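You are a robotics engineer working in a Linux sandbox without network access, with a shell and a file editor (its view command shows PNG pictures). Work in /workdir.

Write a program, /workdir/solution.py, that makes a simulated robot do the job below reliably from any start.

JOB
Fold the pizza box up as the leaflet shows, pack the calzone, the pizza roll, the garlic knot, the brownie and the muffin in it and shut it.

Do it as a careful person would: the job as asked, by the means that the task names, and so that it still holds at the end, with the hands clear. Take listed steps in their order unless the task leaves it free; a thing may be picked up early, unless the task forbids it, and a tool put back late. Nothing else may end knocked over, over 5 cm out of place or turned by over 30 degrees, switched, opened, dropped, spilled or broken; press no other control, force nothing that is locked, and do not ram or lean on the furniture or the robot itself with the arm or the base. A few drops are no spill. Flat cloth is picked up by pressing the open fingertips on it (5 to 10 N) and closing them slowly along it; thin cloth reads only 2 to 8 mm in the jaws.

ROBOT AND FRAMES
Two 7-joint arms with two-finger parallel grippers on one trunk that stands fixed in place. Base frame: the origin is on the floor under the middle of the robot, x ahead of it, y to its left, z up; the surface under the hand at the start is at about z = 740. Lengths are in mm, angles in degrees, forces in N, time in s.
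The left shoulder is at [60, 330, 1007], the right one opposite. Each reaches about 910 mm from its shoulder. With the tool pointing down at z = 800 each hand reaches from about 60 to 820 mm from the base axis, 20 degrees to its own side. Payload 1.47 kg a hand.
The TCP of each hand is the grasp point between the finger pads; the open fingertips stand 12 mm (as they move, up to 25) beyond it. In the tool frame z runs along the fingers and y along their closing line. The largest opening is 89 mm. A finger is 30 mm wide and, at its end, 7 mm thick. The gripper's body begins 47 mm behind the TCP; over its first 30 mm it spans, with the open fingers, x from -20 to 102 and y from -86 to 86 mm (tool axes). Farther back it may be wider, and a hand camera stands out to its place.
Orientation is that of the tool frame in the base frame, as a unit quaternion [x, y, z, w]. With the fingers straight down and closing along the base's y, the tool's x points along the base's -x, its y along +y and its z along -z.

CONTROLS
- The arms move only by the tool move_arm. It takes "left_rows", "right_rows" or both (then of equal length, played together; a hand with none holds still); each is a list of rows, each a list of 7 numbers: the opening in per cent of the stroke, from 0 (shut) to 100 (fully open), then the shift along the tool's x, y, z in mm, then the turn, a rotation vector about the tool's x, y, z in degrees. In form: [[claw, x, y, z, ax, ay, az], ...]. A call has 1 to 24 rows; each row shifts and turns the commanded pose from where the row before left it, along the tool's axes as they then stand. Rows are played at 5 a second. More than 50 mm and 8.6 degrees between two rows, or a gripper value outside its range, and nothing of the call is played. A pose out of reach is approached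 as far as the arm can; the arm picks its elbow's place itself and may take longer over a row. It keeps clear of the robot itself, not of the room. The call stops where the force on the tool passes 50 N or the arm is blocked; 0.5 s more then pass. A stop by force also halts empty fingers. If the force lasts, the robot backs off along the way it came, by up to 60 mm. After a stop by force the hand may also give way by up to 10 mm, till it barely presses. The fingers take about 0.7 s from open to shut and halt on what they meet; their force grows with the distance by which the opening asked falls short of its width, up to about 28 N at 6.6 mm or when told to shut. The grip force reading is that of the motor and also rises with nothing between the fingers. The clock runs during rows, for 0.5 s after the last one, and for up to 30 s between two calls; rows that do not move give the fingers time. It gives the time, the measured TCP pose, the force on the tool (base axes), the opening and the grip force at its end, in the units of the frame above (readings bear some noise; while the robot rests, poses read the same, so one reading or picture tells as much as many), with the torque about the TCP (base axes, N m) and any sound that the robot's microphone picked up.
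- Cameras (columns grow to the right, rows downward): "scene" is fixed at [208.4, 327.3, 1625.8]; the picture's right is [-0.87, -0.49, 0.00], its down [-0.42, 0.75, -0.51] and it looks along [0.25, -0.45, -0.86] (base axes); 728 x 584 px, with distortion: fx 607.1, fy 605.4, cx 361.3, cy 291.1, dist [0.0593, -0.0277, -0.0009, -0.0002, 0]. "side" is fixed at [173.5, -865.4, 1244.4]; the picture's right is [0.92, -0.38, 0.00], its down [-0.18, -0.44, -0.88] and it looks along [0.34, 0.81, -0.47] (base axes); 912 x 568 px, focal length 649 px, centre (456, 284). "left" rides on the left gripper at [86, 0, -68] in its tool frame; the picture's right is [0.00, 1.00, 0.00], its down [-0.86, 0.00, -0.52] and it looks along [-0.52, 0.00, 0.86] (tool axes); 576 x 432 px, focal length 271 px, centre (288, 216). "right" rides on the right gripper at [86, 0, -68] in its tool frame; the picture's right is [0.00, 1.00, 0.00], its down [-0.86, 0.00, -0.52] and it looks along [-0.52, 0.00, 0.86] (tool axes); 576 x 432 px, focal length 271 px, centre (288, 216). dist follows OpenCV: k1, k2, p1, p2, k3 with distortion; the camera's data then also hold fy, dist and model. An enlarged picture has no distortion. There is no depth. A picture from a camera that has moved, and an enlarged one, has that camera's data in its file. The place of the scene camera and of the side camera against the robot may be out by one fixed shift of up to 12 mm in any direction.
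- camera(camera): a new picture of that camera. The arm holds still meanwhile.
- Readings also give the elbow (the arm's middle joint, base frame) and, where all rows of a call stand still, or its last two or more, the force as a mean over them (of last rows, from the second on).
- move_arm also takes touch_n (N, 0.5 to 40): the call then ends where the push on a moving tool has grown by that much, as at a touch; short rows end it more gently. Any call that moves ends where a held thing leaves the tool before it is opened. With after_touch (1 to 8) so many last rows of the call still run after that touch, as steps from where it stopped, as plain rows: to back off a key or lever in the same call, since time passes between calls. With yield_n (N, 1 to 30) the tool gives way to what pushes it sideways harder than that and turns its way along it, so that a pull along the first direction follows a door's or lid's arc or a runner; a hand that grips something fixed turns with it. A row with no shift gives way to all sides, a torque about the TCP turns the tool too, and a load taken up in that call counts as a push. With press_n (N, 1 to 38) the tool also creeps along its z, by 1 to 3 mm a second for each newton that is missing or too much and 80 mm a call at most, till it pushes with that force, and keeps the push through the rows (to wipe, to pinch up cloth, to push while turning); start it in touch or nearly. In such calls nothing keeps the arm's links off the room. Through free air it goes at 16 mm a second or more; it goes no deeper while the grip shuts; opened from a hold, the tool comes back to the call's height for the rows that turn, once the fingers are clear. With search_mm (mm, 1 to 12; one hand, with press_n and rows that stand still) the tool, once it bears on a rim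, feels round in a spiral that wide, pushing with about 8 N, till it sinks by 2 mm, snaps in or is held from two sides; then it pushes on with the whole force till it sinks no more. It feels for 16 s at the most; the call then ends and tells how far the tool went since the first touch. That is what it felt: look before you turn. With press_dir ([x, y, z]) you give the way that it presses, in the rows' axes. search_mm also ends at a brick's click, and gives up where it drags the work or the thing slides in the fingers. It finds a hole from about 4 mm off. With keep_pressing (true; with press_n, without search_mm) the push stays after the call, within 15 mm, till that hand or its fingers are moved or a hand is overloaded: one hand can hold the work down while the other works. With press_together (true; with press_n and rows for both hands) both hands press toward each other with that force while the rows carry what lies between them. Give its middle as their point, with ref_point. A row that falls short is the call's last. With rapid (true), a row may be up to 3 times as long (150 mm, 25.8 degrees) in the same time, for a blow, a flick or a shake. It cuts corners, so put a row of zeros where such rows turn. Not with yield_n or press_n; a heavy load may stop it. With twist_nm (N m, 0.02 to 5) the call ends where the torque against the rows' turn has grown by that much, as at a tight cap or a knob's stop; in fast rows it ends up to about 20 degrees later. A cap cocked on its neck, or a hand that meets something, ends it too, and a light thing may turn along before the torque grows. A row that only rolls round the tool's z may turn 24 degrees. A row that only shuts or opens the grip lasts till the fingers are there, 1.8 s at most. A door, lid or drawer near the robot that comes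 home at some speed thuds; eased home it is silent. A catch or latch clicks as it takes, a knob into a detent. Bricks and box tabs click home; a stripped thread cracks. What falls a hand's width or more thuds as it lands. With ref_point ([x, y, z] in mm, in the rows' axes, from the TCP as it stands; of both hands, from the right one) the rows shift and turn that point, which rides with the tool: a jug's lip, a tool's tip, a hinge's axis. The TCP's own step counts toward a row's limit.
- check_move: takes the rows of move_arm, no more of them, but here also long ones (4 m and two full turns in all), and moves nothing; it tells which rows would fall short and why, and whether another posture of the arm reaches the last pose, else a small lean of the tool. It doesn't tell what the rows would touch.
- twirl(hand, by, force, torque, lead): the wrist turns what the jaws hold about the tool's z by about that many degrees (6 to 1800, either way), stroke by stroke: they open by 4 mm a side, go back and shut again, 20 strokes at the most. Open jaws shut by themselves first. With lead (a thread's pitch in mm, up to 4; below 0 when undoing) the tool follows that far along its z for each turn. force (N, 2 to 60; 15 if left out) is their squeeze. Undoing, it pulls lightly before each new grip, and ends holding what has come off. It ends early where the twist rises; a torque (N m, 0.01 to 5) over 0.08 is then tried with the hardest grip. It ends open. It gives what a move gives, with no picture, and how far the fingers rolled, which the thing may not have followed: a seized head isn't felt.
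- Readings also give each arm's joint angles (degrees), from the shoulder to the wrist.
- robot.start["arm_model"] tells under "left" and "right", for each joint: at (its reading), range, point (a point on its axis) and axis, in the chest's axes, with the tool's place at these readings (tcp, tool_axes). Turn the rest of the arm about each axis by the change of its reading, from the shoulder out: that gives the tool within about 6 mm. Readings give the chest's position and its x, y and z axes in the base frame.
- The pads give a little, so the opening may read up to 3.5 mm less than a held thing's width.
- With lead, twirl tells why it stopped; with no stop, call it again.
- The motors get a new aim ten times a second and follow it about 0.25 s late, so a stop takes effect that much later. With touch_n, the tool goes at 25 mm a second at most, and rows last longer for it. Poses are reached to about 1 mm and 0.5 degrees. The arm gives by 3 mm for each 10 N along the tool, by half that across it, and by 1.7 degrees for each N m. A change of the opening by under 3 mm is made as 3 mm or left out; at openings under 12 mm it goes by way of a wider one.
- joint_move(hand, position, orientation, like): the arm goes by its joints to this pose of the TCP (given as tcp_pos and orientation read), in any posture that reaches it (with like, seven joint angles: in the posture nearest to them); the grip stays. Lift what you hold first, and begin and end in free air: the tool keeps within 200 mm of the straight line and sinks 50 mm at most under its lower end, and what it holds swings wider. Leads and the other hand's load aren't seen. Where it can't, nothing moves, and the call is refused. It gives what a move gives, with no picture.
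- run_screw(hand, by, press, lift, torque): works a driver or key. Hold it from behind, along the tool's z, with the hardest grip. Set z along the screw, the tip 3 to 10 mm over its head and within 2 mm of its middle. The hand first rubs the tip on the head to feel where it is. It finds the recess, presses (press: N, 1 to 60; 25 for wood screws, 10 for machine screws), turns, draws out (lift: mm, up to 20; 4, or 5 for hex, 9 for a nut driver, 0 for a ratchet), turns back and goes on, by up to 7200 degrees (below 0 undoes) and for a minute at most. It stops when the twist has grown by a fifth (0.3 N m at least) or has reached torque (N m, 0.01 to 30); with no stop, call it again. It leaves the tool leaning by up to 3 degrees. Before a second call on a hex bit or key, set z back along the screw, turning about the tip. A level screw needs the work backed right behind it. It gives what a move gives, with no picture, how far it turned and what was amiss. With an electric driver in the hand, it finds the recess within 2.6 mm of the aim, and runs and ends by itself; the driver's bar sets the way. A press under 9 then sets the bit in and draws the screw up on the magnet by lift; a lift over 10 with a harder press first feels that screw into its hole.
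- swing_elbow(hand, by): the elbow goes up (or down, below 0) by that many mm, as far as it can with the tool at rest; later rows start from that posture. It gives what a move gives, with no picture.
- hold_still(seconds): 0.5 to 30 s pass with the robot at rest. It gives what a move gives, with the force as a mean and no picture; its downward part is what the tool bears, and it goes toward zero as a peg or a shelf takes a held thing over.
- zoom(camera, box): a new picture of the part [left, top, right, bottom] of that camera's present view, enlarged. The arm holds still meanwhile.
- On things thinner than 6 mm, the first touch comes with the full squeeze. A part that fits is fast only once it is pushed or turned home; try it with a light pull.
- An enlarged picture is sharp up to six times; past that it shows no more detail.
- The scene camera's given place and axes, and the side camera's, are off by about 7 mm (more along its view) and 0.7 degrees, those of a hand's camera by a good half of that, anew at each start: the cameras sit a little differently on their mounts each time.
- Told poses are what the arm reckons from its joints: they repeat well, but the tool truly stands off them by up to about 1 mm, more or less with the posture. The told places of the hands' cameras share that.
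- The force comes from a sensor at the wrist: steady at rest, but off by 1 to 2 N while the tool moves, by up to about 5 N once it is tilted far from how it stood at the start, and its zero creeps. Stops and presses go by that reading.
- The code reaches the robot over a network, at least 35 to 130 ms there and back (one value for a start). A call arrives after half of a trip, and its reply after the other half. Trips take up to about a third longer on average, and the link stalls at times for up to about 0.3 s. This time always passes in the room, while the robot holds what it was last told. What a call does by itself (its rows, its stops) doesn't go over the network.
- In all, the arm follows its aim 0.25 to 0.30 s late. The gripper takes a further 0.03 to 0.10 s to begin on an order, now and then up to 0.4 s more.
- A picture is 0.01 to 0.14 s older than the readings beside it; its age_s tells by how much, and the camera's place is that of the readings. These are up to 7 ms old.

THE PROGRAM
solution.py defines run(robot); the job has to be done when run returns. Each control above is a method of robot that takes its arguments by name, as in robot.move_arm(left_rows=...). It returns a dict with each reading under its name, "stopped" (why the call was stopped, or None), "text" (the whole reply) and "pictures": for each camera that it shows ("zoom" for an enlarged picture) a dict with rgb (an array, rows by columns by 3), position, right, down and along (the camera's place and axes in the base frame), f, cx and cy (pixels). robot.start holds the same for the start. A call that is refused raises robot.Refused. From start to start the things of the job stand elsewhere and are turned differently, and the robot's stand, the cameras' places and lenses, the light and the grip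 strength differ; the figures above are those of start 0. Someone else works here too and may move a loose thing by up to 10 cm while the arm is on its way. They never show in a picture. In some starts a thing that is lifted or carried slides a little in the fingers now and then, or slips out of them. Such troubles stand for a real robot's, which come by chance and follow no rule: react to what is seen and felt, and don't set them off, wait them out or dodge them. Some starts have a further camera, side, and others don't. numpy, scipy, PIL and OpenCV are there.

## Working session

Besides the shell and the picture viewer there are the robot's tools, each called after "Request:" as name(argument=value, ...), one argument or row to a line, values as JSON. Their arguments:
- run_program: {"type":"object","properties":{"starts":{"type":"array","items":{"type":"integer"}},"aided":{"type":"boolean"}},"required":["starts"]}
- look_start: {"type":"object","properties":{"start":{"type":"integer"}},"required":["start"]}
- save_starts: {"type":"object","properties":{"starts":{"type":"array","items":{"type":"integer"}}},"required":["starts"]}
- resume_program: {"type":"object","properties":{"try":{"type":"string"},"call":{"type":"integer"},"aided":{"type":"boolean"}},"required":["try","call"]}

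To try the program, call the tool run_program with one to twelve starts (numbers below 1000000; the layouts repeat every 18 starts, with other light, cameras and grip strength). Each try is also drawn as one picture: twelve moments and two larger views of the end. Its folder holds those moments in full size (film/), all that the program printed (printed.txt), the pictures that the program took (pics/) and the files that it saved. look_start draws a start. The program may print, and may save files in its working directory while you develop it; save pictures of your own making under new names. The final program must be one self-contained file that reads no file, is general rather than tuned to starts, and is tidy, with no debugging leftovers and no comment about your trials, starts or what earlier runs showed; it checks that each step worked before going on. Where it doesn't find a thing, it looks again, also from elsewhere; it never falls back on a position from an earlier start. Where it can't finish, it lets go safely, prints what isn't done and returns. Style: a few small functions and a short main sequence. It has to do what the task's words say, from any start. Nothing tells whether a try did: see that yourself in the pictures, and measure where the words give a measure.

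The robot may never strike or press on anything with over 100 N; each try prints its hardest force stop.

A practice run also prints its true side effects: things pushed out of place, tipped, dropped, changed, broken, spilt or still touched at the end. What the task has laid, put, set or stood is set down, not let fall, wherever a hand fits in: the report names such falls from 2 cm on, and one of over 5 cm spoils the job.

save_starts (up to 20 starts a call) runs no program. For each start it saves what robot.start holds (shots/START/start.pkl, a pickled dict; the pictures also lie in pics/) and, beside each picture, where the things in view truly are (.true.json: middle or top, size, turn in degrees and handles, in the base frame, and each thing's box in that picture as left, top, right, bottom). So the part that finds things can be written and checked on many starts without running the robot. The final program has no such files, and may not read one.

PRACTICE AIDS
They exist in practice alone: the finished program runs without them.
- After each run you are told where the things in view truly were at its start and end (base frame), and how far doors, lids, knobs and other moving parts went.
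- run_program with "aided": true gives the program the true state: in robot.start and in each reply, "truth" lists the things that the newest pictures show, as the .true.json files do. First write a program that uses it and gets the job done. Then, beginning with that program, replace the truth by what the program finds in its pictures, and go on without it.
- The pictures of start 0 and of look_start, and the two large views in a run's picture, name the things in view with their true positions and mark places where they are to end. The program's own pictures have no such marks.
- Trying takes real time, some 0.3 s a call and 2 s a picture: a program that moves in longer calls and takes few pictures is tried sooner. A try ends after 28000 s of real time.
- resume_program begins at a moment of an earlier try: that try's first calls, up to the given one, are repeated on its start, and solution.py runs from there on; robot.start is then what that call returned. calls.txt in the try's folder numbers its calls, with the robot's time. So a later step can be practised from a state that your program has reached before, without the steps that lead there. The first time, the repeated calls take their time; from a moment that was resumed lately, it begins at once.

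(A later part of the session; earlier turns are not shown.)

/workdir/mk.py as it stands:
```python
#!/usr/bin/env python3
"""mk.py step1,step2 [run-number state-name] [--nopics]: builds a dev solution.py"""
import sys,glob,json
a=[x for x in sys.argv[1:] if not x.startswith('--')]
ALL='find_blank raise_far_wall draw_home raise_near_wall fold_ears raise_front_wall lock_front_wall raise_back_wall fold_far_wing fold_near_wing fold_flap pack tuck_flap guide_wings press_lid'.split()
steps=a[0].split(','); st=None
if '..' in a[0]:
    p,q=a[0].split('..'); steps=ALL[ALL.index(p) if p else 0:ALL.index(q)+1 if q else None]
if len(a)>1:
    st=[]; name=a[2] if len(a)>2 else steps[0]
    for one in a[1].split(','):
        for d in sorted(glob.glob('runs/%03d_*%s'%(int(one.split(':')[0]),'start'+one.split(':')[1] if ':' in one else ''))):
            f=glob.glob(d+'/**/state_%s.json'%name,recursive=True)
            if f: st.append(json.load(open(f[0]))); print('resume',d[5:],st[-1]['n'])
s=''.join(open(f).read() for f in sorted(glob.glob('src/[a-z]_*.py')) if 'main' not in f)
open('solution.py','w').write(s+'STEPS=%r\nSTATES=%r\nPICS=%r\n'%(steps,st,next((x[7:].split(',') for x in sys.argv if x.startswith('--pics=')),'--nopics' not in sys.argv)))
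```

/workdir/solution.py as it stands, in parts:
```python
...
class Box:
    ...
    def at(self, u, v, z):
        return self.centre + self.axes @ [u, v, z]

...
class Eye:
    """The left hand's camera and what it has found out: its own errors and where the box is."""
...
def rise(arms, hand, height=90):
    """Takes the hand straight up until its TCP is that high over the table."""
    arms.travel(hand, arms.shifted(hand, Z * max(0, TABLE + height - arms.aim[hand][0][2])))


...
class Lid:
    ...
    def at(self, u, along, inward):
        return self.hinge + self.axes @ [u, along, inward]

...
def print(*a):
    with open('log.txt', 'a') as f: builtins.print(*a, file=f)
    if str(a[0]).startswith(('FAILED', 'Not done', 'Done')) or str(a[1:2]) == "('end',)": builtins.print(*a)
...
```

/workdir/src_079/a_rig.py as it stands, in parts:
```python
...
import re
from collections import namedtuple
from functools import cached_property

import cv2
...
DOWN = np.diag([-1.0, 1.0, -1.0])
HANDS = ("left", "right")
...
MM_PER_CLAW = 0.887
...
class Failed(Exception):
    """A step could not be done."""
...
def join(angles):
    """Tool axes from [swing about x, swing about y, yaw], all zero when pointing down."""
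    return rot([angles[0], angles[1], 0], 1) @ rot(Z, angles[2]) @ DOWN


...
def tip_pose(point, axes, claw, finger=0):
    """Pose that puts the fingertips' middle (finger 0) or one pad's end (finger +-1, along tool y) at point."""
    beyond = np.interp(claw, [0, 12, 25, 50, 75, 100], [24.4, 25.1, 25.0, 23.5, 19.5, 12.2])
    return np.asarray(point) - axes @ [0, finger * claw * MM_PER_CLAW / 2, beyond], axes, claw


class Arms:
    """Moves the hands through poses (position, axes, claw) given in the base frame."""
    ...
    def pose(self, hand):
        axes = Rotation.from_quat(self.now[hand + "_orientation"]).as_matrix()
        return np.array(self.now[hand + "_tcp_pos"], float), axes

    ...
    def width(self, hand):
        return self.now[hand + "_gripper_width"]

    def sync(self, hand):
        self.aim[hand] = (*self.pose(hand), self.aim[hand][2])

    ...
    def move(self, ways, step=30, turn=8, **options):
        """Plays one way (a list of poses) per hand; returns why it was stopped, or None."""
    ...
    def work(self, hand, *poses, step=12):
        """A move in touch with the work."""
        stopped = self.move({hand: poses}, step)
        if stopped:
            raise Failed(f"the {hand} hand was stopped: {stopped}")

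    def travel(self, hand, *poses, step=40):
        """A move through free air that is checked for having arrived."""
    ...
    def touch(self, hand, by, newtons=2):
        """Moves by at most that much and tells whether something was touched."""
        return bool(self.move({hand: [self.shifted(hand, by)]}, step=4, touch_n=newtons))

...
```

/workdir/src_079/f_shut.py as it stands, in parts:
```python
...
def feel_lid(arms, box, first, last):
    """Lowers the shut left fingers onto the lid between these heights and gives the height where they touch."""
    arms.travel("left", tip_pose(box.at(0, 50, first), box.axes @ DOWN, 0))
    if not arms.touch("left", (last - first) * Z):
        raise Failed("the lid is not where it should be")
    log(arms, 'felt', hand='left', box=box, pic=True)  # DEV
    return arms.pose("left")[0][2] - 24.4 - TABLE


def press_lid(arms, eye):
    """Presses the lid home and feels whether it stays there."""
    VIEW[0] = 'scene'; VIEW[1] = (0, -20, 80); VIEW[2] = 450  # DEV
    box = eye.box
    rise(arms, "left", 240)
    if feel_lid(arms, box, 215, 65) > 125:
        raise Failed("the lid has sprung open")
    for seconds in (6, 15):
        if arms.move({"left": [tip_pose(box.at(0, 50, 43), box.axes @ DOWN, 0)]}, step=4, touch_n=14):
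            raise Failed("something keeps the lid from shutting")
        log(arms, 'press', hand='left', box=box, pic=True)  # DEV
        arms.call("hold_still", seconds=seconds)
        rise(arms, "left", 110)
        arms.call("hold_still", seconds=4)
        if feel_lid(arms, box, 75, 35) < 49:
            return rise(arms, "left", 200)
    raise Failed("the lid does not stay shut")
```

```bash
cd /workdir && cat src/b_spot.py src/c_fold.py
```

```text
# ---------------------------------------------------------------- seeing the food

Food = namedtuple("Food", "name width gap waist tint shape")
Sighting = namedtuple("Sighting", "score place yaw level")
ARC = np.column_stack(cos_sin(np.arange(0, 361, 15)))
HALF_MOON, SQUARE, ROUND = ARC[:13] * [29, -29] + [0, 14.5], ARC[3::6] * 28, ARC * 22
FOODS = [Food("calzone", 28, 25, 7, (0.30, 0.45), HALF_MOON),
         Food("pizza roll", 44, 39.5, 11, (0.38, 0.43), ROUND),
         Food("garlic knot", 42, 38.7, 12, (0.205, 0.425), ROUND),
         Food("brownie", 40, 35.5, 18, (0.2, 0.04), SQUARE),
         Food("muffin", 45, 40.5, 18, (0.23, 0.495), ROUND)]


def stencil(shape, yaw):
    """A filter that takes the mean inside the turned shape less half the mean in a band round it."""
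    inside = np.zeros((81 * 3, 81 * 3), np.uint8)
    cv2.fillPoly(inside, [np.round((shape @ rot(Z, yaw)[:2, :2].T + 40) * 3 + 1).astype(np.int32)], 1)
    band = (ndimage.distance_transform_edt(1 - inside) <= 15) - inside.astype(float)
    return 9 * cv2.resize(inside / inside.sum() - 0.5 * band / band.sum(), (81, 81), interpolation=cv2.INTER_AREA)


def food_scores(food, view, grey, grid):
    """How well the food's shape and colour fit at each point of the grid, and its best yaw there."""
    red, yellow = np.moveaxis(np.nan_to_num(view.tints(grid) - grey), -1, 0)
    hue = yellow - 1.4 * red
    if food.shape is SQUARE:
        foodness = np.minimum((-hue - 0.08) / 0.06, (0.24 - yellow) / 0.06)
    else:
        crust, dough, sauce = (yellow - 0.35) / 0.06, np.minimum(hue - 0.05, yellow - 0.25) / 0.05, (red - 0.27) / 0.05
        foodness = np.minimum(np.max([crust, dough, sauce], axis=0), (view.light(grid) + 0.6) / 0.2)
    yaws = np.arange(0, 1 if food.shape is ROUND else 90 if food.shape is SQUARE else 360, 5)
    fits = np.array([cv2.filter2D(np.clip(foodness, 0, 1), -1, stencil(food.shape, yaw)) for yaw in yaws])
    mean = np.dstack([cv2.GaussianBlur(part, (0, 0), 6) for part in (red, yellow)])
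    return fits.max(axis=0) - 2 * np.linalg.norm(mean - food.tint, axis=2), yaws[fits.argmax(axis=0)]


def spot_foods(view, grey, foods, middle, span, level):
    """The foods seen within span of the middle, by name, if they lie at that level over the table."""
    grid = np.stack(np.meshgrid(*[np.arange(m - s, m + s) for m, s in zip(middle, span)], TABLE + level), -1)[:, :, 0]
    maps = {food.name: food_scores(food, view, grey, grid + food.waist * Z) for food in foods}
    seen = {}
    while maps:
        name = max(maps, key=lambda n: maps[n][0].max())
        scores, yaws = maps.pop(name)
        at = np.unravel_index(scores.argmax(), scores.shape)
        if scores[at] > 0.45:
            seen[name] = Sighting(scores[at], grid[at][:2], yaws[at], level)
            for others, _ in maps.values():
                others[np.linalg.norm(grid - grid[at], axis=2) < 28] = 0
    return seen


class Eye:
    """The left hand's camera and what it has found out: its own errors and where the box is."""

    def __init__(self, arms):
        self.arms, self.mount, self.grey, self.box = arms, np.zeros(6), np.zeros(2), None

    def view(self):
        return View(self.arms.call("camera", camera="left")["pictures"]["left"], self.mount)

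    @staticmethod
    def stand(point, yaw, tilt=31):
        """The hand's pose with the camera at that point; at a tilt of 31 degrees it looks straight down."""
        axes = rot(Z, yaw) @ rot(Y, tilt) @ DOWN
        return point - axes @ [86, 0, -68], axes, 100

    def look_from(self, point, yaw, tilt=31):
        stand = self.stand(np.array(point, float), yaw, tilt)
        hover(self.arms, "left", stand, 100)
        if abs(self.arms.now["left_joint angles"][2]) > 60:
            print('   rejump', self.arms.now["left_joint angles"])  # DEV
            self.arms.jump("left", *stand[:2])
        return self.view()

    def survey(self):
        """Finds the flat blank from three sides, which also shows how the camera sits on its mount."""
        self.arms.jump("left", *self.stand(np.array([360, -60, 1060]), 10, 20)[:2])
        for shift in ([0, 0, 0], [0, 40, 50], [-30, -30, 20]):
            stands = ([360, -60, 1060], 10, 20), ([430, -110, 1090], 180), ([430, -120, 1060], 90)
            views = [self.look_from(np.add(point, shift), *turn) for point, *turn in stands]
            pose = rough_pose(views[1], BLANK, np.array([430, -130, 0]), (160, 45))
            pose, mount, share = fit_pose([view.picture for view in views], BLANK, pose, self.mount, True)
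            note(self, 'survey', pose, share, mount)  # DEV
            if share > 0.25:
                self.mount, self.box = mount, Box(pose, pose[2])
                self.grey = np.nanmedian(views[1].tints(placed(pose, BLANK[:, 0] + 20 * BLANK[:, 1])), axis=0)
                return
        raise Failed("the blank was not found")

    def find_box(self, shape, u=0, v=0, yaw=90):
        """Finds the box anew from over its point (u, v); gives the last view."""
        guess = np.r_[self.box.centre[:2], self.box.yaw]
        for aside, height in ((0, 290), (30, 350), (-20, 400)):
            view = self.look_from(self.box.at(u, v + aside, height), yaw + self.box.yaw)
            pose, _, share = fit_pose([view.picture], shape, rough_pose(view, shape, guess, (112, 15)), self.mount, False)
            note(self, 'find', pose, share)  # DEV
            if share > 0.3:
                self.box = Box(pose, pose[2])
                return view
        raise Failed("the box was not found")

    def sees_brown(self, view, points):
        """For each of these points, whether the view shows card or wood there rather than the table."""
        return np.sum(view.tints(np.array(points)) - self.grey, axis=1) > 0.2

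    def foods(self, view, foods, middle, span, level, within=np.inf):
        seen = spot_foods(view, self.grey, foods, middle, span, level)
        note_foods(self, seen, foods, view, middle, span, level)  # DEV
        return {name: s for name, s in seen.items() if np.linalg.norm(s.place - middle) < within}


# ---------------------------------------------------------------- folding

HOME, HOME_YAW = np.array([430.0, -155.0]), -5
SIDE = {"left": -1, "right": 1}
OTHER = {"left": "right", "right": "left"}


class Edge:
    """One hand's fingertip poses at one side of the box, by distance out from the middle, up and along."""

    def __init__(self, box, hand, out, yaw=None):
        self.box, self.hand, self.out, self.floor = box, hand, out, 0.0
        self.yaw = -90 * SIDE[hand] if yaw is None else yaw
        self.along = np.abs(np.cross(Z, out))

    def pose(self, out, z, claw, lean=0, along=0, finger=1):
        """finger is 1 for the outer pad, -1 for the inner one, 0 for their middle; lean tips the hand outward."""
        axes = rot(np.cross(Z, self.out), lean) @ join([0, 0, self.yaw])
        point = self.box.at(*(self.out * out + self.along * along + Z * (z + self.floor)))
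        return tip_pose(point, self.box.axes @ axes, claw, finger * np.sign(axes[:, 1] @ self.out))

    def push(self, arms):
        """The force with which the hand pushes inward."""
        return arms.force(self.hand) @ self.box.axes @ self.out


def rise(arms, hand, height=90):
    """Takes the hand straight up until its TCP is that high over the table."""
    arms.travel(hand, arms.shifted(hand, Z * max(0, TABLE + height - arms.aim[hand][0][2])))


def hover(arms, hand, pose, height=90):
    """Goes up, across and down to the pose."""
    level = max(TABLE + height, pose[0][2])
    up = arms.shifted(hand, Z * max(0, level - arms.aim[hand][0][2]))
    arms.travel(hand, up, (np.r_[pose[0][:2], level], *pose[1:]), pose)


def press_down(arms, hand, newtons):
    """Presses on the card under the fingertips without dragging it."""
    away = np.r_[arms.aim[hand][0][:2] - SHOULDER[hand], 0]
    arms.work(hand, arms.shifted(hand, -newtons * (Z / 2.2 + 0.2 * away / np.linalg.norm(away))), step=4)


def brace(arms, edge, out):
    """Sets the outer finger on the table against the card's edge and the inner finger on the card."""
    hover(arms, edge.hand, edge.pose(out + 4, 10, 100, 1.5))
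    arms.touch(edge.hand, -16 * Z)
    arms.work(edge.hand, arms.shifted(edge.hand, edge.box.axes @ edge.out * -4))


def pry_up(arms, edge, hinge, length, height):
    """Lifts a flat panel's edge that high with a pad pressed against it, so that it stays a little off the table."""
    hand, rim, newtons = edge.hand, hinge + length, 14.5
    aim, outward = np.array([rim - newtons / 1.7, -0.5]), np.array([1, 0])
    arms.work(hand, edge.pose(rim + 5, -0.7, 60, 5))
    arms.work(hand, edge.pose(*aim, 60, 5), step=3)
    for stroke in range(9):
        lifted = aim[1] + arms.pose(hand)[0][2] - arms.aim[hand][0][2]
        log(arms, 'arc %.1f' % lifted, edge)  # DEV
        outward = np.array(cos_sin(np.degrees(np.arcsin(np.clip(lifted / length, 0, 1)))))
        if lifted > height or (stroke and edge.push(arms) < 2):
            break
        lacking = newtons - outward @ [edge.push(arms), arms.force(hand)[2]]
        aim += length / 7 * outward[::-1] * [-1, 1] - np.clip(lacking / 1.7, -3, 3) * outward
        arms.work(hand, edge.pose(*aim, 60, 5), step=2 if stroke else 1)
    arms.work(hand, edge.pose(*([hinge, 0] + (length + 8) * outward), 60, 5), edge.pose(rim + 6, 0.4 * length, 60, 8))
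    log(arms, 'pried', edge, True)  # DEV


def find_floor(arms, edge, out):
    """Feels for the table with the outer fingertip."""
    edge.floor = 0.0
    hover(arms, edge.hand, edge.pose(out, 8, 60, 5))
    if not arms.touch(edge.hand, -14 * Z):
        raise Failed("the table was not felt")
    edge.floor = arms.aim[edge.hand][0][2] - edge.pose(out, 0, 60, 5)[0][2]


def fold_side(arms, edge):
    """Folds a raised side wall well past upright and holds it there until the crease has set."""
    way = [(136, 2.5, 60), (124, 3.5, 60), (117, 12, 60), (108, 19, 55), (98, 24, 45), (89, 26, 35),
           (72, 25, 35), (59, 19, 35)]
    arms.work(edge.hand, *[edge.pose(*p, 10) for p in way])
    log(arms, 'over', edge, True)  # DEV
    folded = edge.push(arms) > 2.5
    if folded:
        arms.call("hold_still", seconds=6)
    arms.work(edge.hand, edge.pose(75, 26, 35, 10), edge.pose(105, 26, 35, 5))
    return folded


def grip_side(arms, edge):
    """Takes hold of a standing side wall that is already between the fingers or below them."""
    arms.work(edge.hand, edge.pose(91, 7, 35, finger=0), step=20)
    arms.pinch(edge.hand, edge.pose(89, 7, 0, finger=0), "the side wall")


def find_blank(arms, eye):
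    arms.jump("right", [330, -450, 1000], join([0, 0, -90]))
    eye.survey()


def raise_far_wall(arms, eye):
    hover(arms, "left", eye.stand(eye.box.at(-90, 20, 290), 90 + eye.box.yaw), 100)
    arms.jump("right", eye.box.at(120, -90, 160), join([0, 0, -90]))
    for _ in range(4):
        box = eye.box
        stop, edge = Edge(box, "left", -X), Edge(box, "right", X)
        find_floor(arms, edge, 137)
        eye.find_box(BLANK, -90, 20)
        if np.linalg.norm(eye.box.at(130, 0, 0) - box.at(130, 0, 0)) > 4:
            continue
        brace(arms, stop, 130)
        press_down(arms, "left", 14)
        pry_up(arms, edge, 89, 41, 22)
        if fold_side(arms, edge):
            return grip_side(arms, edge)
        eye.find_box(NEAR_HALF, -90, 20)
    raise Failed("the far wall did not come up")


def draw_home(arms, eye):
    """Slides the blank by its far wall to where both hands reach all of it."""
    home = Box(HOME, HOME_YAW)
    nearer = min(home, eye.box, key=lambda box: box.centre[0])
    hover(arms, "left", eye.stand(nearer.at(-90, 20, 290), 90 + nearer.yaw), 100)
    for _ in range(3):
        position, axes, claw = arms.aim["right"]
        arms.work("right", (home.at(*eye.box.local(position)), home.axes @ eye.box.axes.T @ axes, claw), step=15)
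        eye.box = home
        eye.find_box(NEAR_HALF, -90, 20)
        if np.linalg.norm(eye.box.centre - home.centre) < 8:
            return
    raise Failed("the blank did not follow the hand")


def raise_near_wall(arms, eye):
    for _ in range(3):
        stop, edge = Edge(eye.box, "right", X), Edge(eye.box, "left", -X)
        find_floor(arms, edge, 137)
        arms.work("right", stop.pose(94, 10, 100, 1.5))
        arms.touch("right", -16 * Z)
        arms.work("right", arms.shifted("right", eye.box.axes @ stop.out * -3.5))
        press_down(arms, "right", 14)
        pry_up(arms, edge, 89, 41, 22)
        arms.work("right", stop.pose(94, 10, 100, 1.5), stop.pose(91, 10, 35, finger=0))
        grip_side(arms, stop)
        if fold_side(arms, edge):
            return
        eye.find_box(NEAR_HALF, -90, 20)
    raise Failed("the near wall did not come up")


def fold_ear(arms, edge, end):
    """Sweeps an ear round with the inner finger and squeezes it toward its wall."""
    def inner(out, along, claw, z=11):
        return edge.pose(out, z, claw, along=end * (along + 15), finger=-1)
    hover(arms, edge.hand, inner(122, 118, 14))
    arms.work(edge.hand, inner(80, 112, 14), inner(63, 99, 14), inner(62, 99, 58), inner(62, 70, 55),
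              inner(66, 58, 45), inner(74, 56, 22))
    log(arms, 'ear', edge, True)  # DEV
    arms.work(edge.hand, inner(66, 58, 45), inner(60, 70, 55), inner(60, 102, 55))
    rise(arms, edge.hand)
    log(arms, 'eared', edge, True)  # DEV


def hold_base(arms, box, hand, v, newtons):
    """Presses the base down with the open fingertips, leaning away from the other hand."""
    axes = box.axes @ rot(X, 15 * SIDE[hand]) @ join([0, 0, 90 if hand == "left" else -270])
    hover(arms, hand, tip_pose(box.at(0, v, 15), axes, 100))
    if not arms.touch(hand, -16 * Z):
        raise Failed("the base was not felt")
    press_down(arms, hand, newtons)
    log(arms, 'hold', hand=hand, box=box)  # DEV


def step_aside(arms, box, hand):
    """Takes the hand up and to its own end of the box."""
    rise(arms, hand, 110)
    arms.travel(hand, (box.at(0, -190 * SIDE[hand], 130), *arms.aim[hand][1:]))


def ears_left(arms, eye, end):
    """The sides at which an ear of that end of the box still sticks out over the table."""
    view = eye.look_from(eye.box.at(0, 70, 290), 90 + eye.box.yaw)
    print('   ears', np.round(view.tints(np.array([eye.box.at(u, 120 * end, 28) for u in (94, -94)])) - eye.grey, 2).tolist())  # DEV
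    return [out for out in (X, -X) if eye.sees_brown(view, [eye.box.at(94 * out[0], 120 * end, 28)])[0]]


def fold_ears(arms, eye):
    arms.work("right", arms.shifted("right", claw=35))
    for hand, end, hold, newtons in (("right", -1, 55, 8), ("left", 1, -45, 14)):
        sides = [X, -X]
        for _ in range(3):
            step_aside(arms, eye.box, hand)
            hold_base(arms, eye.box, OTHER[hand], hold, newtons)
            for out in sides:
                fold_ear(arms, Edge(eye.box, hand, out), end)
            if hand == "right":
                step_aside(arms, eye.box, hand)
            sides = ears_left(arms, eye, end)
            if not sides:
                break
        else:
            raise Failed("an ear stays out")


def on_inner_wall(edge, front, top, inner, claw=0):
    """The grip on the inner wall when the three creases of the front stand at these angles."""
    point = np.array([94, 1.5])
    for length, angle in ((43, front), (7, front + top), (7, front + top + inner)):
        point = point + length * np.array(cos_sin(angle))
    return edge.pose(*point, claw, 90 - angle, finger=0)


def between(edge, inner, outer):
    """The pose with the ends of the two pads at these (out, z) points."""
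    span = np.subtract(outer, inner)
    lean = np.degrees(np.arctan2(-span[1], span[0]))
    return edge.pose(*inner, np.hypot(*span) / MM_PER_CLAW, lean, 52, finger=-1)


def raise_front_wall(arms, eye):
    """Gets a finger under the front panel, stands it up and starts the creases at its top."""
    VIEW[0] = 'left'  # DEV
    edge = Edge(eye.box, "left", Y, 180)
    find_floor(arms, edge, 192)
    press_down(arms, "right", 17)
    held = arms.pose("right")[0]
    pry_up(arms, edge, 94, 89, 42)
    edge.box = eye.box = Box(eye.box.centre + arms.pose("right")[0] - held, eye.box.yaw)
    arms.work("left", edge.pose(190, 0.5, 100, 6), edge.pose(178, 1, 100, 6))
    log(arms, 'under', edge, True)  # DEV
    way = [(177, 7, 95, 9), (171, 18, 85, 15), (163, 29, 65, 25), (152, 32, 50, 35), (143, 36, 35, 42), (136, 39, 30, 45)]
    arms.work("left", *[edge.pose(*p) for p in way], step=5)
    log(arms, 'up', edge, True)  # DEV
    arms.pinch("left", on_inner_wall(edge, 44, 1, 0), "the inner wall", most=4.5)
    log(arms, 'grip', edge, True)  # DEV
    arms.work("left", on_inner_wall(edge, 28, 24, 6), on_inner_wall(edge, 6, 40, 12))
    log(arms, 'low', edge, True)  # DEV
    offset = np.array([0, 3.0, -8])
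    for top, inner in ((42, 16), (35, 25), (27, 45), (22, 65), (20, 80), (18, 97)):
        position, axes, claw = on_inner_wall(edge, 0, top, inner)
        arms.work("left", (position + edge.box.axes @ offset, axes, claw), step=4)
        offset += np.clip((arms.force("left") @ edge.box.axes - [0, -3, 17]) / 2.5, -5, 5) * [0, 1, 1]
        log(arms, 'turn %s' % offset, edge, inner > 90)  # DEV
    arms.call("hold_still", seconds=5)
    arms.work("left", on_inner_wall(edge, 15, 20, 70), on_inner_wall(edge, 45, 15, 52),
              on_inner_wall(edge, 40, 15, 52, 35))
    log(arms, 'free', edge, True)  # DEV


def roll_inner_wall(arms, edge):
    """Backs the front wall with one finger while the other rolls the inner wall down, and pinches the two."""
    VIEW[0] = 'left'  # DEV
    hover(arms, "left", between(edge, (156, 28), (168, 19)), 115)
    way = [((132, 36), (142, 24)), ((112, 52), (124, 28)), ((90, 64), (110, 31)), ((80, 66), (106, 31)),
           ((76, 57), (106, 30))]
    arms.work("left", *[between(edge, *p) for p in way], step=8)
    log(arms, 'roll', edge, True)  # DEV
    for p in (((77, 46), (107, 28)), ((76, 36), (106, 26)), ((78, 27), (105, 22)), ((82, 20), (104, 17))):
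        position, axes, claw = between(edge, *p)
        lag = np.clip(arms.aim["left"][0] - arms.pose("left")[0], -10, 10)
        arms.work("left", (position + lag, axes, claw), step=6)
        log(arms, 'roll', edge, True)  # DEV
    arms.work("left", edge.pose(94, 13, 22, 5, 52, 0), edge.pose(94, 13, 0, 5, 52, 0))
    log(arms, 'pinch', edge, True)  # DEV
    arms.work("left", edge.pose(91, 1, 0, 0, 52, 0), edge.pose(91, 7, 0, 0, 52, 0), step=3)
    log(arms, 'down', edge, True)  # DEV
    return arms.width("left") > 7


def seat_tabs(arms, box):
    """Presses on the wall top with the right hand while the left one eases its pinch."""
    def tips(u, v, z, back=5, near=0):
        return tip_pose(box.at(u, v, z), box.axes @ rot(X, back) @ rot(Y, -near) @ join([0, 0, -90]), 0)
    hover(arms, "right", tip_pose(box.at(0, -120, 80), box.axes @ join([5, 0, -270]), 0))
    arms.travel("right", tips(0, -120, 80), tips(-60, -60, 75), tips(-62, 88, 62, 25, 8))
    clicks = arms.clicks
    heights = iter(np.arange(45, 25, -1.5))
    for claw in (13.5, 0) * 5:
        while arms.force("right")[2] < 23 and (z := next(heights, None)):
            arms.move({"right": [tips(-62, 88, z, 25, 8)]}, 4)
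            log(arms, 'seat', hand="right", box=box, pic=False)  # DEV
        arms.move({"left": [arms.shifted("left", claw=claw)] * 3})
        log(arms, 'ease', hand="right", box=box, pic=True)  # DEV
        if arms.clicks > clicks:
            break
    arms.move({"left": [arms.shifted("left", claw=30)]})
    log(arms, 'open', hand="right", box=box, pic=True)  # DEV
    arms.travel("right", tips(-62, 88, 62, 25, 8), tips(-60, -60, 75), tips(0, -170, 100))


def lock_front_wall(arms, eye):
    clicks = arms.clicks
    for _ in range(3):
        if roll_inner_wall(arms, Edge(eye.box, "left", Y, 180)):
            seat_tabs(arms, eye.box)
        if arms.clicks > clicks:
            return
        arms.work("left", arms.shifted("left", claw=70))
        rise(arms, "left", 130)
        hold_base(arms, eye.box, "right", -45, 14)
    raise Failed("the tabs did not click into their slots")
```

```bash
cd /workdir && cat src/d_lid.py src/e_food.py
```

```text
# ---------------------------------------------------------------- the lid

FOR_FAR_WING, FOR_NEAR_WING, FOR_SHUTTING = Box((410, -95), 5), Box((445, -105), 16), Box((440, -75), -3)
REST = 38


class Lid:
    """The lid's frame for given angles of the back wall and of the lid: u, along the lid, into its inner face."""

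    def __init__(self, box, back, lid=0):
        cos, sin = cos_sin(back)
        self.hinge = box.at(0, -94 - 43 * cos, 1.5 + 43 * sin)
        self.axes = box.axes @ rot(X, -back - lid) @ np.diag([1, -1, 1])

    def at(self, u, along, inward):
        return self.hinge + self.axes @ [u, along, inward]

    def pose(self, point, approach, closing, claw):
        """A pose from vectors in the lid's frame; the fingers point along approach, tool y along closing."""
        z, y = self.axes @ approach, self.axes @ closing
        return tip_pose(self.at(*point), np.column_stack([np.cross(y, z), y, z]), claw)

    def on_wing(self, side, angle, claw=0, back=0):
        """The grip on the front end of a wing folded by that angle, or that much short of it."""
        cos, sin = cos_sin(angle)
        out, normal = np.array([side * cos, 0, sin]), np.array([-side * sin, 0, cos])
        approach = -0.94 * Y - 0.342 * out
        return self.pose(side * 84.5 * X + 142 * Y + 21 * out - back * approach, approach, -normal, claw)

    def on_flap(self, angle, claw=0, back=0):
        cos, sin = cos_sin(angle)
        out = np.array([0, cos, sin])
        return self.pose(178 * Y + (15 + back) * out, -out, np.array([0, sin, -cos]), claw)

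    def on_end(self, along):
        """The firm grip on the lid's front end with the flap folded onto it."""
        return self.pose((0, along, 3.5), -Y, -Z, 0)

    def astride(self, outer, inner):
        """The pose over the lid's front end with the ends of the two pads at these (along, inward) points."""
        span = np.r_[0, np.subtract(inner, outer)]
        opening = np.linalg.norm(span)
        return self.pose(np.r_[0, outer] + span / 2, np.cross(X, span) / opening, -span / opening, opening / MM_PER_CLAW)


def on_front(box, claw=0, z=9):
    return Edge(box, "left", Y, 180).pose(90.5, z, claw, finger=0)


def take_front_wall(arms, eye):
    hover(arms, "left", on_front(eye.box, 30), 80)
    arms.pinch("left", on_front(eye.box), "the front wall", 7, 12)


def raise_back_wall(arms, eye):
    """Tips the box up so that the right hand gets round the lid's far wing, and swings the lid upright by it."""
    VIEW[0] = 'right'  # DEV
    eye.find_box(RIM, -20, 10, 180)
    take_front_wall(arms, eye)
    box = eye.box = FOR_FAR_WING
    tipped = [Box(box.centre, box.yaw, tilt) for tilt in (25, 17, 8, 0)]
    lid = Lid(tipped[0], -2.2, -1.4)
    hover(arms, "right", lid.on_wing(1, 0, 50, 70), 220)
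    arms.work("left", on_front(box), on_front(tipped[0]), step=15)
    log(arms, 'tilted', hand='left', box=box, pic=True)  # DEV
    arms.work("right", lid.on_wing(1, 0, 50), step=20)
    arms.pinch("right", lid.on_wing(1, 0), "the far wing")
    log(arms, 'grip', hand='right', box=box, pic=True)  # DEV
    arms.move({"left": [on_front(b) for b in tipped[1:]],
               "right": [Lid(b, a).on_wing(1, 0) for b, a in zip(tipped[1:], (8, 20, 32))]}, 15)
    log(arms, 'flat', hand='right', box=box, pic=True)  # DEV
    arms.work("right", *[Lid(box, a).on_wing(1, 0) for a in (42, 52, 61, 70, 79, 88)], step=20)
    log(arms, 'up', hand='right', box=box, pic=True)  # DEV


def fold_wing(arms, box, side, back):
    lid = Lid(box, back)
    arms.work("right", *[lid.on_wing(side, a) for a in range(15, 106, 15)])
    log(arms, 'rolled', hand='right', box=box, pic=True)  # DEV
    arms.call("hold_still", seconds=6)
    arms.work("right", *[Lid(box, b).on_wing(side, a) for a, b in np.linspace((105, back), (60, REST), 5)[1:]], step=20)
    log(arms, 'back', hand='right', box=box, pic=True)  # DEV
    lid = Lid(box, REST)
    arms.work("right", lid.on_wing(side, 60, 25))
    arms.work("right", lid.on_wing(side, 60, 25, 80), step=25)
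    log(arms, 'free', hand='right', box=box, pic=True)  # DEV


def fold_far_wing(arms, eye):
    fold_wing(arms, eye.box, 1, 88)


def fold_near_wing(arms, eye):
    VIEW[0] = 'right'  # DEV
    box = eye.box = FOR_NEAR_WING
    lid = Lid(box, REST)
    arms.move({"left": [on_front(box)], "right": [lid.on_wing(-1, 0, 80, 90)]})
    arms.travel("right", lid.on_wing(-1, 0, 80, 90))
    log(arms, 'before', hand='right', box=box, pic=True)  # DEV
    arms.work("right", lid.on_wing(-1, 0, 80), step=25)
    arms.pinch("right", lid.on_wing(-1, 0), "the near wing")
    log(arms, 'grip', hand='right', box=box, pic=True)  # DEV
    arms.work("right", *[Lid(box, a).on_wing(-1, 0) for a in (48, 58, 68)], step=20)
    fold_wing(arms, box, -1, 68)


def fold_flap(arms, eye):
    VIEW[0] = 'right'  # DEV
    box = eye.box
    lid = Lid(box, REST)
    arms.travel("right", lid.on_flap(0, 80, 70))
    log(arms, 'before', hand='right', box=box, pic=True)  # DEV
    arms.work("right", lid.on_flap(0, 80), step=25)
    arms.pinch("right", lid.on_flap(0), "the flap")
    log(arms, 'grip', hand='right', box=box, pic=True)  # DEV
    arms.work("right", *[Lid(box, b).on_flap(a) for a, b in np.linspace((0, REST), (120, 15), 9)[1:]])
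    log(arms, 'bent', hand='right', box=box, pic=True)  # DEV
    arms.call("hold_still", seconds=4)
    arms.work("right", *[Lid(box, b).on_flap(a) for a, b in np.linspace((120, 15), (68, REST), 4)[1:]], step=20)
    arms.work("right", lid.on_flap(68, 30))
    arms.work("right", lid.on_flap(68, 30, 50), step=25)
    log(arms, 'free', hand='right', box=box, pic=True)  # DEV


def tuck_flap(arms, eye):
    """Backs the lid with one finger while the other folds the flap right over, and starts the lid's hinge."""
    VIEW[0] = 'side'; VIEW[1] = (0, -100, 100); VIEW[2] = 500  # DEV
    take_front_wall(arms, eye)
    box = eye.box = FOR_SHUTTING
    arms.work("left", on_front(box))
    lid = Lid(box, 27)
    arms.jump("right", *lid.astride((250, -25), (250, 55))[:2])
    arms.travel("right", lid.astride((235, -25), (235, 55)))
    arms.work("right", lid.astride((160, -25), (160, 55)), step=20)
    log(arms, 'astride', hand='right', box=box, pic=True)  # DEV
    arms.work("right", *[Lid(box, back).astride((160, -1.5), (160, 68)) for back in (30, 40, 48)], step=20)
    log(arms, 'lifted', hand='right', box=box, pic=False)  # DEV
    lid = Lid(box, 48)
    way = [(166, (205, 55)), (168, (199, 25)), (166, (180, 27)), (160, (164, 22)), (150, (150, 14)), (143, (143, 10.5))]
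    arms.work("right", *[lid.astride((along, -1.5), inner) for along, inner in way[:2]], step=10)
    arms.work("right", *[lid.astride((along, -1.5), inner) for along, inner in way[2:]], step=6)
    arms.pinch("right", lid.on_end(143), "the lid", 5, 16)
    log(arms, 'tuck', hand='right', box=box, pic=True)  # DEV
    arms.work("right", *[Lid(box, back).on_end(143) for back in range(58, 89, 10)], step=20)
    log(arms, 'upright', hand='right', box=box, pic=True)  # DEV
    arms.swing_elbow("right", 1120)
    arms.work("left", on_front(box, 30))
    hover(arms, "left", (box.at(-140, 250, 150), *arms.aim["left"][1:]))
    arms.work("right", *[Lid(box, 88, a).on_end(146) for a in range(10, 41, 10)], step=15)
    log(arms, 'hinge', hand='right', box=box, pic=True)  # DEV
    arms.call("hold_still", seconds=6)


# ---------------------------------------------------------------- packing

PLACES = [(0, 0), (-39, -48), (39, -48), (-39, 47), (39, 47), (-39, 0), (39, 0), (0, 47), (0, -48)]
BOARD, FLOOR = 12, 3


def look_for_food(eye, foods):
    """Looks over the board and the table round the box, from one place after another, for the first of the foods."""
    food = foods[0]
    for point in ([430, 200, 1040], [430, 100, 1080], [350, 200, 1020], [510, 200, 1020]):
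        view = eye.look_from(point, 90)
        seen = eye.foods(view, foods, (440, 130), (190, 210), BOARD)
        seen = {name: s for name, s in seen.items() if eye.box.clearance(s.place) > 8 and s.score > 0.55}
        if food.name in seen:
            place = seen[food.name].place
            brown = eye.sees_brown(view, [(*p, TABLE + BOARD) for p in place + 36 * ARC[:24]])
            if not np.any(brown[:12] & brown[12:]):
                seen.update(eye.foods(view, [food], place, (45, 45), 0, within=20))
            return seen
    return {}


def look_in_box(eye, foods, aside=0):
    """The places (u, v) of those of the foods that are in the box."""
    seen = eye.foods(eye.find_box(RIM, -20, 10 + aside, 180), foods, eye.box.centre[:2], (100, 100), FLOOR)
    return [eye.box.local([*s.place, TABLE])[:2] for s in seen.values()
            if eye.box.clearance(s.place) < -15 and s.score > 0.53]


def grip_axes(box, food, seen):
    """Tool axes that suit the food's shape and leave the fingers room beside its neighbours and the box."""
    def room(yaw):
        fingers = [place + way * (food.width / 2 + 14) * np.array(cos_sin(yaw + 90)) for way in (1, -1)]
        others = [s.place for name, s in seen.items() if name != food.name]
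        return min(20, *map(box.clearance, fingers), *[np.linalg.norm(f - o) - 22 for f in fingers for o in others])

    _, place, yaw, _ = seen[food.name]
    every = 15 if food.shape is ROUND else 90 if food.shape is SQUARE else 180
    yaws = sorted(np.arange((yaw - 40) % every + 40, 220, every), key=lambda y: abs(y - 90 - box.yaw))
    return join([0, 0, max(yaws, key=room)])


def holds_food(arms):
    readings = [arms.call("hold_still", seconds=0.5)["left_gripper_force"] for _ in range(3)]
    print('   holds', arms.width("left"), readings)  # DEV
    return np.mean(readings) > 0.55


def pick(arms, eye, food, seen, attempt):
    """Takes a light hold of the food, unless it is no longer there. Tells whether that worked."""
    (_, place, _, level), axes = seen[food.name], grip_axes(eye.box, food, seen)
    above = tip_pose([*place, TABLE + 50], axes, (food.width + 17) / MM_PER_CLAW)
    hover(arms, "left", above, 85)
    if attempt % 3 < 2 and not eye.foods(eye.view(), [food], place, (40, 40), level, within=9):
        return False
    arms.touch("left", (level - 55) * Z, 3)
    felt = 50 + arms.aim["left"][0][2] - above[0][2]
    print('   floor', level, felt, arms.force("left"))  # DEV
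    if level + 6 < felt < BOARD + 4:
        off_board = axes[:, 1] * np.sign(-axes[1, 1])
        arms.move({"left": [arms.shifted("left", 2 * Z), arms.shifted("left", 2 * Z + 28 * off_board)]}, 4, touch_n=5)
    if felt > level + 6:
        return False
    gap = food.gap - attempt % 3 * 0.8
    arms.work("left", arms.shifted("left", 5 * Z), arms.shifted("left", 5 * Z, gap / MM_PER_CLAW))
    return holds_food(arms)


def put(arms, box, place):
    """Carries the held food low over the front wall and sets it down at that place in the box."""
    (position, held, claw), axes = arms.aim["left"], join([0, 0, box.yaw + 90])
    (u, v, _), height = box.local(position), 50 if box.clearance(position[:2]) > 50 else 58
    way = [(u, v, height), (u, min(v, 170), height), (place[0], 150, height), (place[0], 130, 58), (place[0], 47, 58),
           (place[0], max(place[1], 25), 37), (*place, 37)]
    arms.work("left", tip_pose(box.at(*way[0]), held, claw), *[tip_pose(box.at(*p), axes, claw) for p in way], step=20)
    print('   carried', arms.width("left"), arms.now["left_gripper_force"], arms.force("left"))  # DEV
    arms.touch("left", -31 * Z, 3)


def pack(arms, eye):
    arms.work("left", on_front(eye.box, 30))
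    packed = look_in_box(eye, [])
    for count, food in enumerate(FOODS):
        for attempt in range(8):
            seen = look_for_food(eye, FOODS[count:])
            held = food.name in seen and pick(arms, eye, food, seen, attempt)
            if held:
                put(arms, eye.box, max(PLACES, key=lambda p: min([58] + [np.hypot(*(p - q)) for q in packed])))
            arms.work("left", arms.shifted("left", claw=max(arms.aim["left"][2], (food.width + 6) / MM_PER_CLAW)))
            if held or not seen or attempt:
                packed = look_in_box(eye, FOODS[:count + 1], attempt % 3 * 20)
            if len(packed) > count:
                break
        else:
            raise Failed(f"the {food.name} is not in the box")
```

```bash
cd /workdir && python3 - <<'E'
import re
p='src/f_shut.py'; s=open(p).read()
s=s.replace('''    """Lowers the shut left fingers onto the lid between these heights and gives the height where they touch."""
    arms.travel("left", tip_pose(box.at(0, 50, first), box.axes @ DOWN, 0))
    if not arms.touch("left", (last - first) * Z):
        raise Failed("the lid is not where it should be")
''','''    """Lowers the shut left fingers between these heights until they touch the lid; gives the height they end at."""
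    arms.travel("left", tip_pose(box.at(0, 50, first), box.axes @ DOWN, 0))
    arms.touch("left", (last - first) * Z)
''')
s=s.replace("if feel_lid(arms, box, 75, 35) < 49:","if 38 < feel_lid(arms, box, 75, 35) < 49:")
open(p,'w').write(s)
p='src/e_food.py'; s=open(p).read()
s=s.replace('''    arms.work("left", tip_pose(box.at(*way[0]), held, claw), *[tip_pose(box.at(*p), axes, claw) for p in way], step=20)
''','''    arms.move({"left": [tip_pose(box.at(*way[0]), held, claw), *[tip_pose(box.at(*p), axes, claw) for p in way]]}, 20)
''')
open(p,'w').write(s)
open('src/g_main.py','w').write('''

# ---------------------------------------------------------------- the job

STEPS = [find_blank, raise_far_wall, draw_home, raise_near_wall, fold_ears, raise_front_wall, lock_front_wall,
         raise_back_wall, fold_far_wing, fold_near_wing, fold_flap, pack, tuck_flap, guide_wings, press_lid]


def let_go(arms):
    """Opens the hands a little, draws them back along their fingers and takes them up."""
    for hand in HANDS:
        position, axes = arms.pose(hand)
        claw = min(100, arms.width(hand) / MM_PER_CLAW + 25)
        arms.sync(hand)
        with suppress(Failed, arms.robot.Refused):
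            arms.work(hand, (position, axes, claw), (position - 60 * axes[:, 2], axes, claw))
            rise(arms, hand, 200)


def run(robot):
    arms = Arms(robot)
    eye = Eye(arms)
    for index, step in enumerate(STEPS):
        try:
            step(arms, eye)
        except (Failed, robot.Refused) as trouble:
            let_go(arms)
            print(f"Stopped: {trouble}. Not done:", ", ".join(s.__name__.replace("_", " ") for s in STEPS[index:]))
            return
    print("Done: the box is folded, packed and shut.")
''')
p='src/a_rig.py'; s=open(p).read()
s=s.replace("from collections import namedtuple\n","from collections import namedtuple\nfrom contextlib import suppress\n")
open(p,'w').write(s)
open('final.py','w').write('''#!/usr/bin/env python3
"""builds the final solution.py"""
import glob
s=''.join(open(f).read() for f in sorted(glob.glob('src/[a-g]_*.py')))
s=''.join(l for l in s.splitlines(True) if not l.rstrip().endswith('# DEV'))
open('solution.py','w').write(s); open('final_build.py','w').write(s)
print(len(s.splitlines()),'lines; long:',[i+1 for i,l in enumerate(s.splitlines()) if len(l)>120])
''')
E
chmod +x final.py; grep -h "felt" runs/079_*/*/log.txt runs/079_*/log.txt 2>/dev/null | head -20; ./final.py; python3 -m pyflakes solution.py 2>&1 | head; ./mk.py .. --nopics; cat sm.sh
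```

```text
felt p [ -0.4  50.7 123. ] e [0. 0. 0.] F [ 0.2 -0.2  0.1] w 0.0 O [ 0.3 -0.4 -0.3]
felt p [-0.2 49.4 67.3] e [0. 0. 0.] F [ 0.2 -0.4 -0.2] w 0.0 O [ 0.3 -0.5 -0.4]
felt p [ 0.5 50.1 99.4] e [0. 0. 0.] F [-0.2  0.4  0. ] w 0.0 O [-0.1 -1.1  0.7]
felt p [-1.  49.4 67.3] e [0. 0. 0.] F [0.  0.  0.1] w 0.0 O [-0.2 -1.3  0.7]
felt p [ 0.5 50.6 99.6] e [0. 0. 0.] F [ 0.1 -0.2 -0.4] w 0.0 O [1.4 0.2 0.5]
felt p [ 0.2 49.5 67.2] e [0. 0. 0.] F [-0.1 -0.  -0.3] w 0.0 O [1.1 0.2 0.8]
felt p [  0.7  49.8 108.6] e [0. 0. 0.] F [ 0.1  0.5 -0.1] w 0.0 O [-0.1 -0.1 -0.4]
felt p [ 0.4 50.4 68. ] e [0. 0. 0.] F [ 0.2  0.7 -0.1] w 0.0 O [ 0.  -0.1 -0.5]
1013 lines; long: [401, 641, 743]
python3.13: No module named pyflakes
#!/bin/bash
# sm.sh run: one-screen summary
for d in runs/$(printf %03d $1)_*; do echo "## $d: $(grep '^==' $d/log.txt | tail -1)"; grep -E "FAILED|REACH|SHORT|refused|rejump|Not done" $d/log.txt | cut -c1-170 | head -${2:-8}; grep STOPPED $d/log.txt | grep -v "left the tool" | cut -c1-150 | head -4;  grep after $d/log.txt | tail -1 | sed 's/\.0//g; s/  */ /g' | cut -c1-170; done
```

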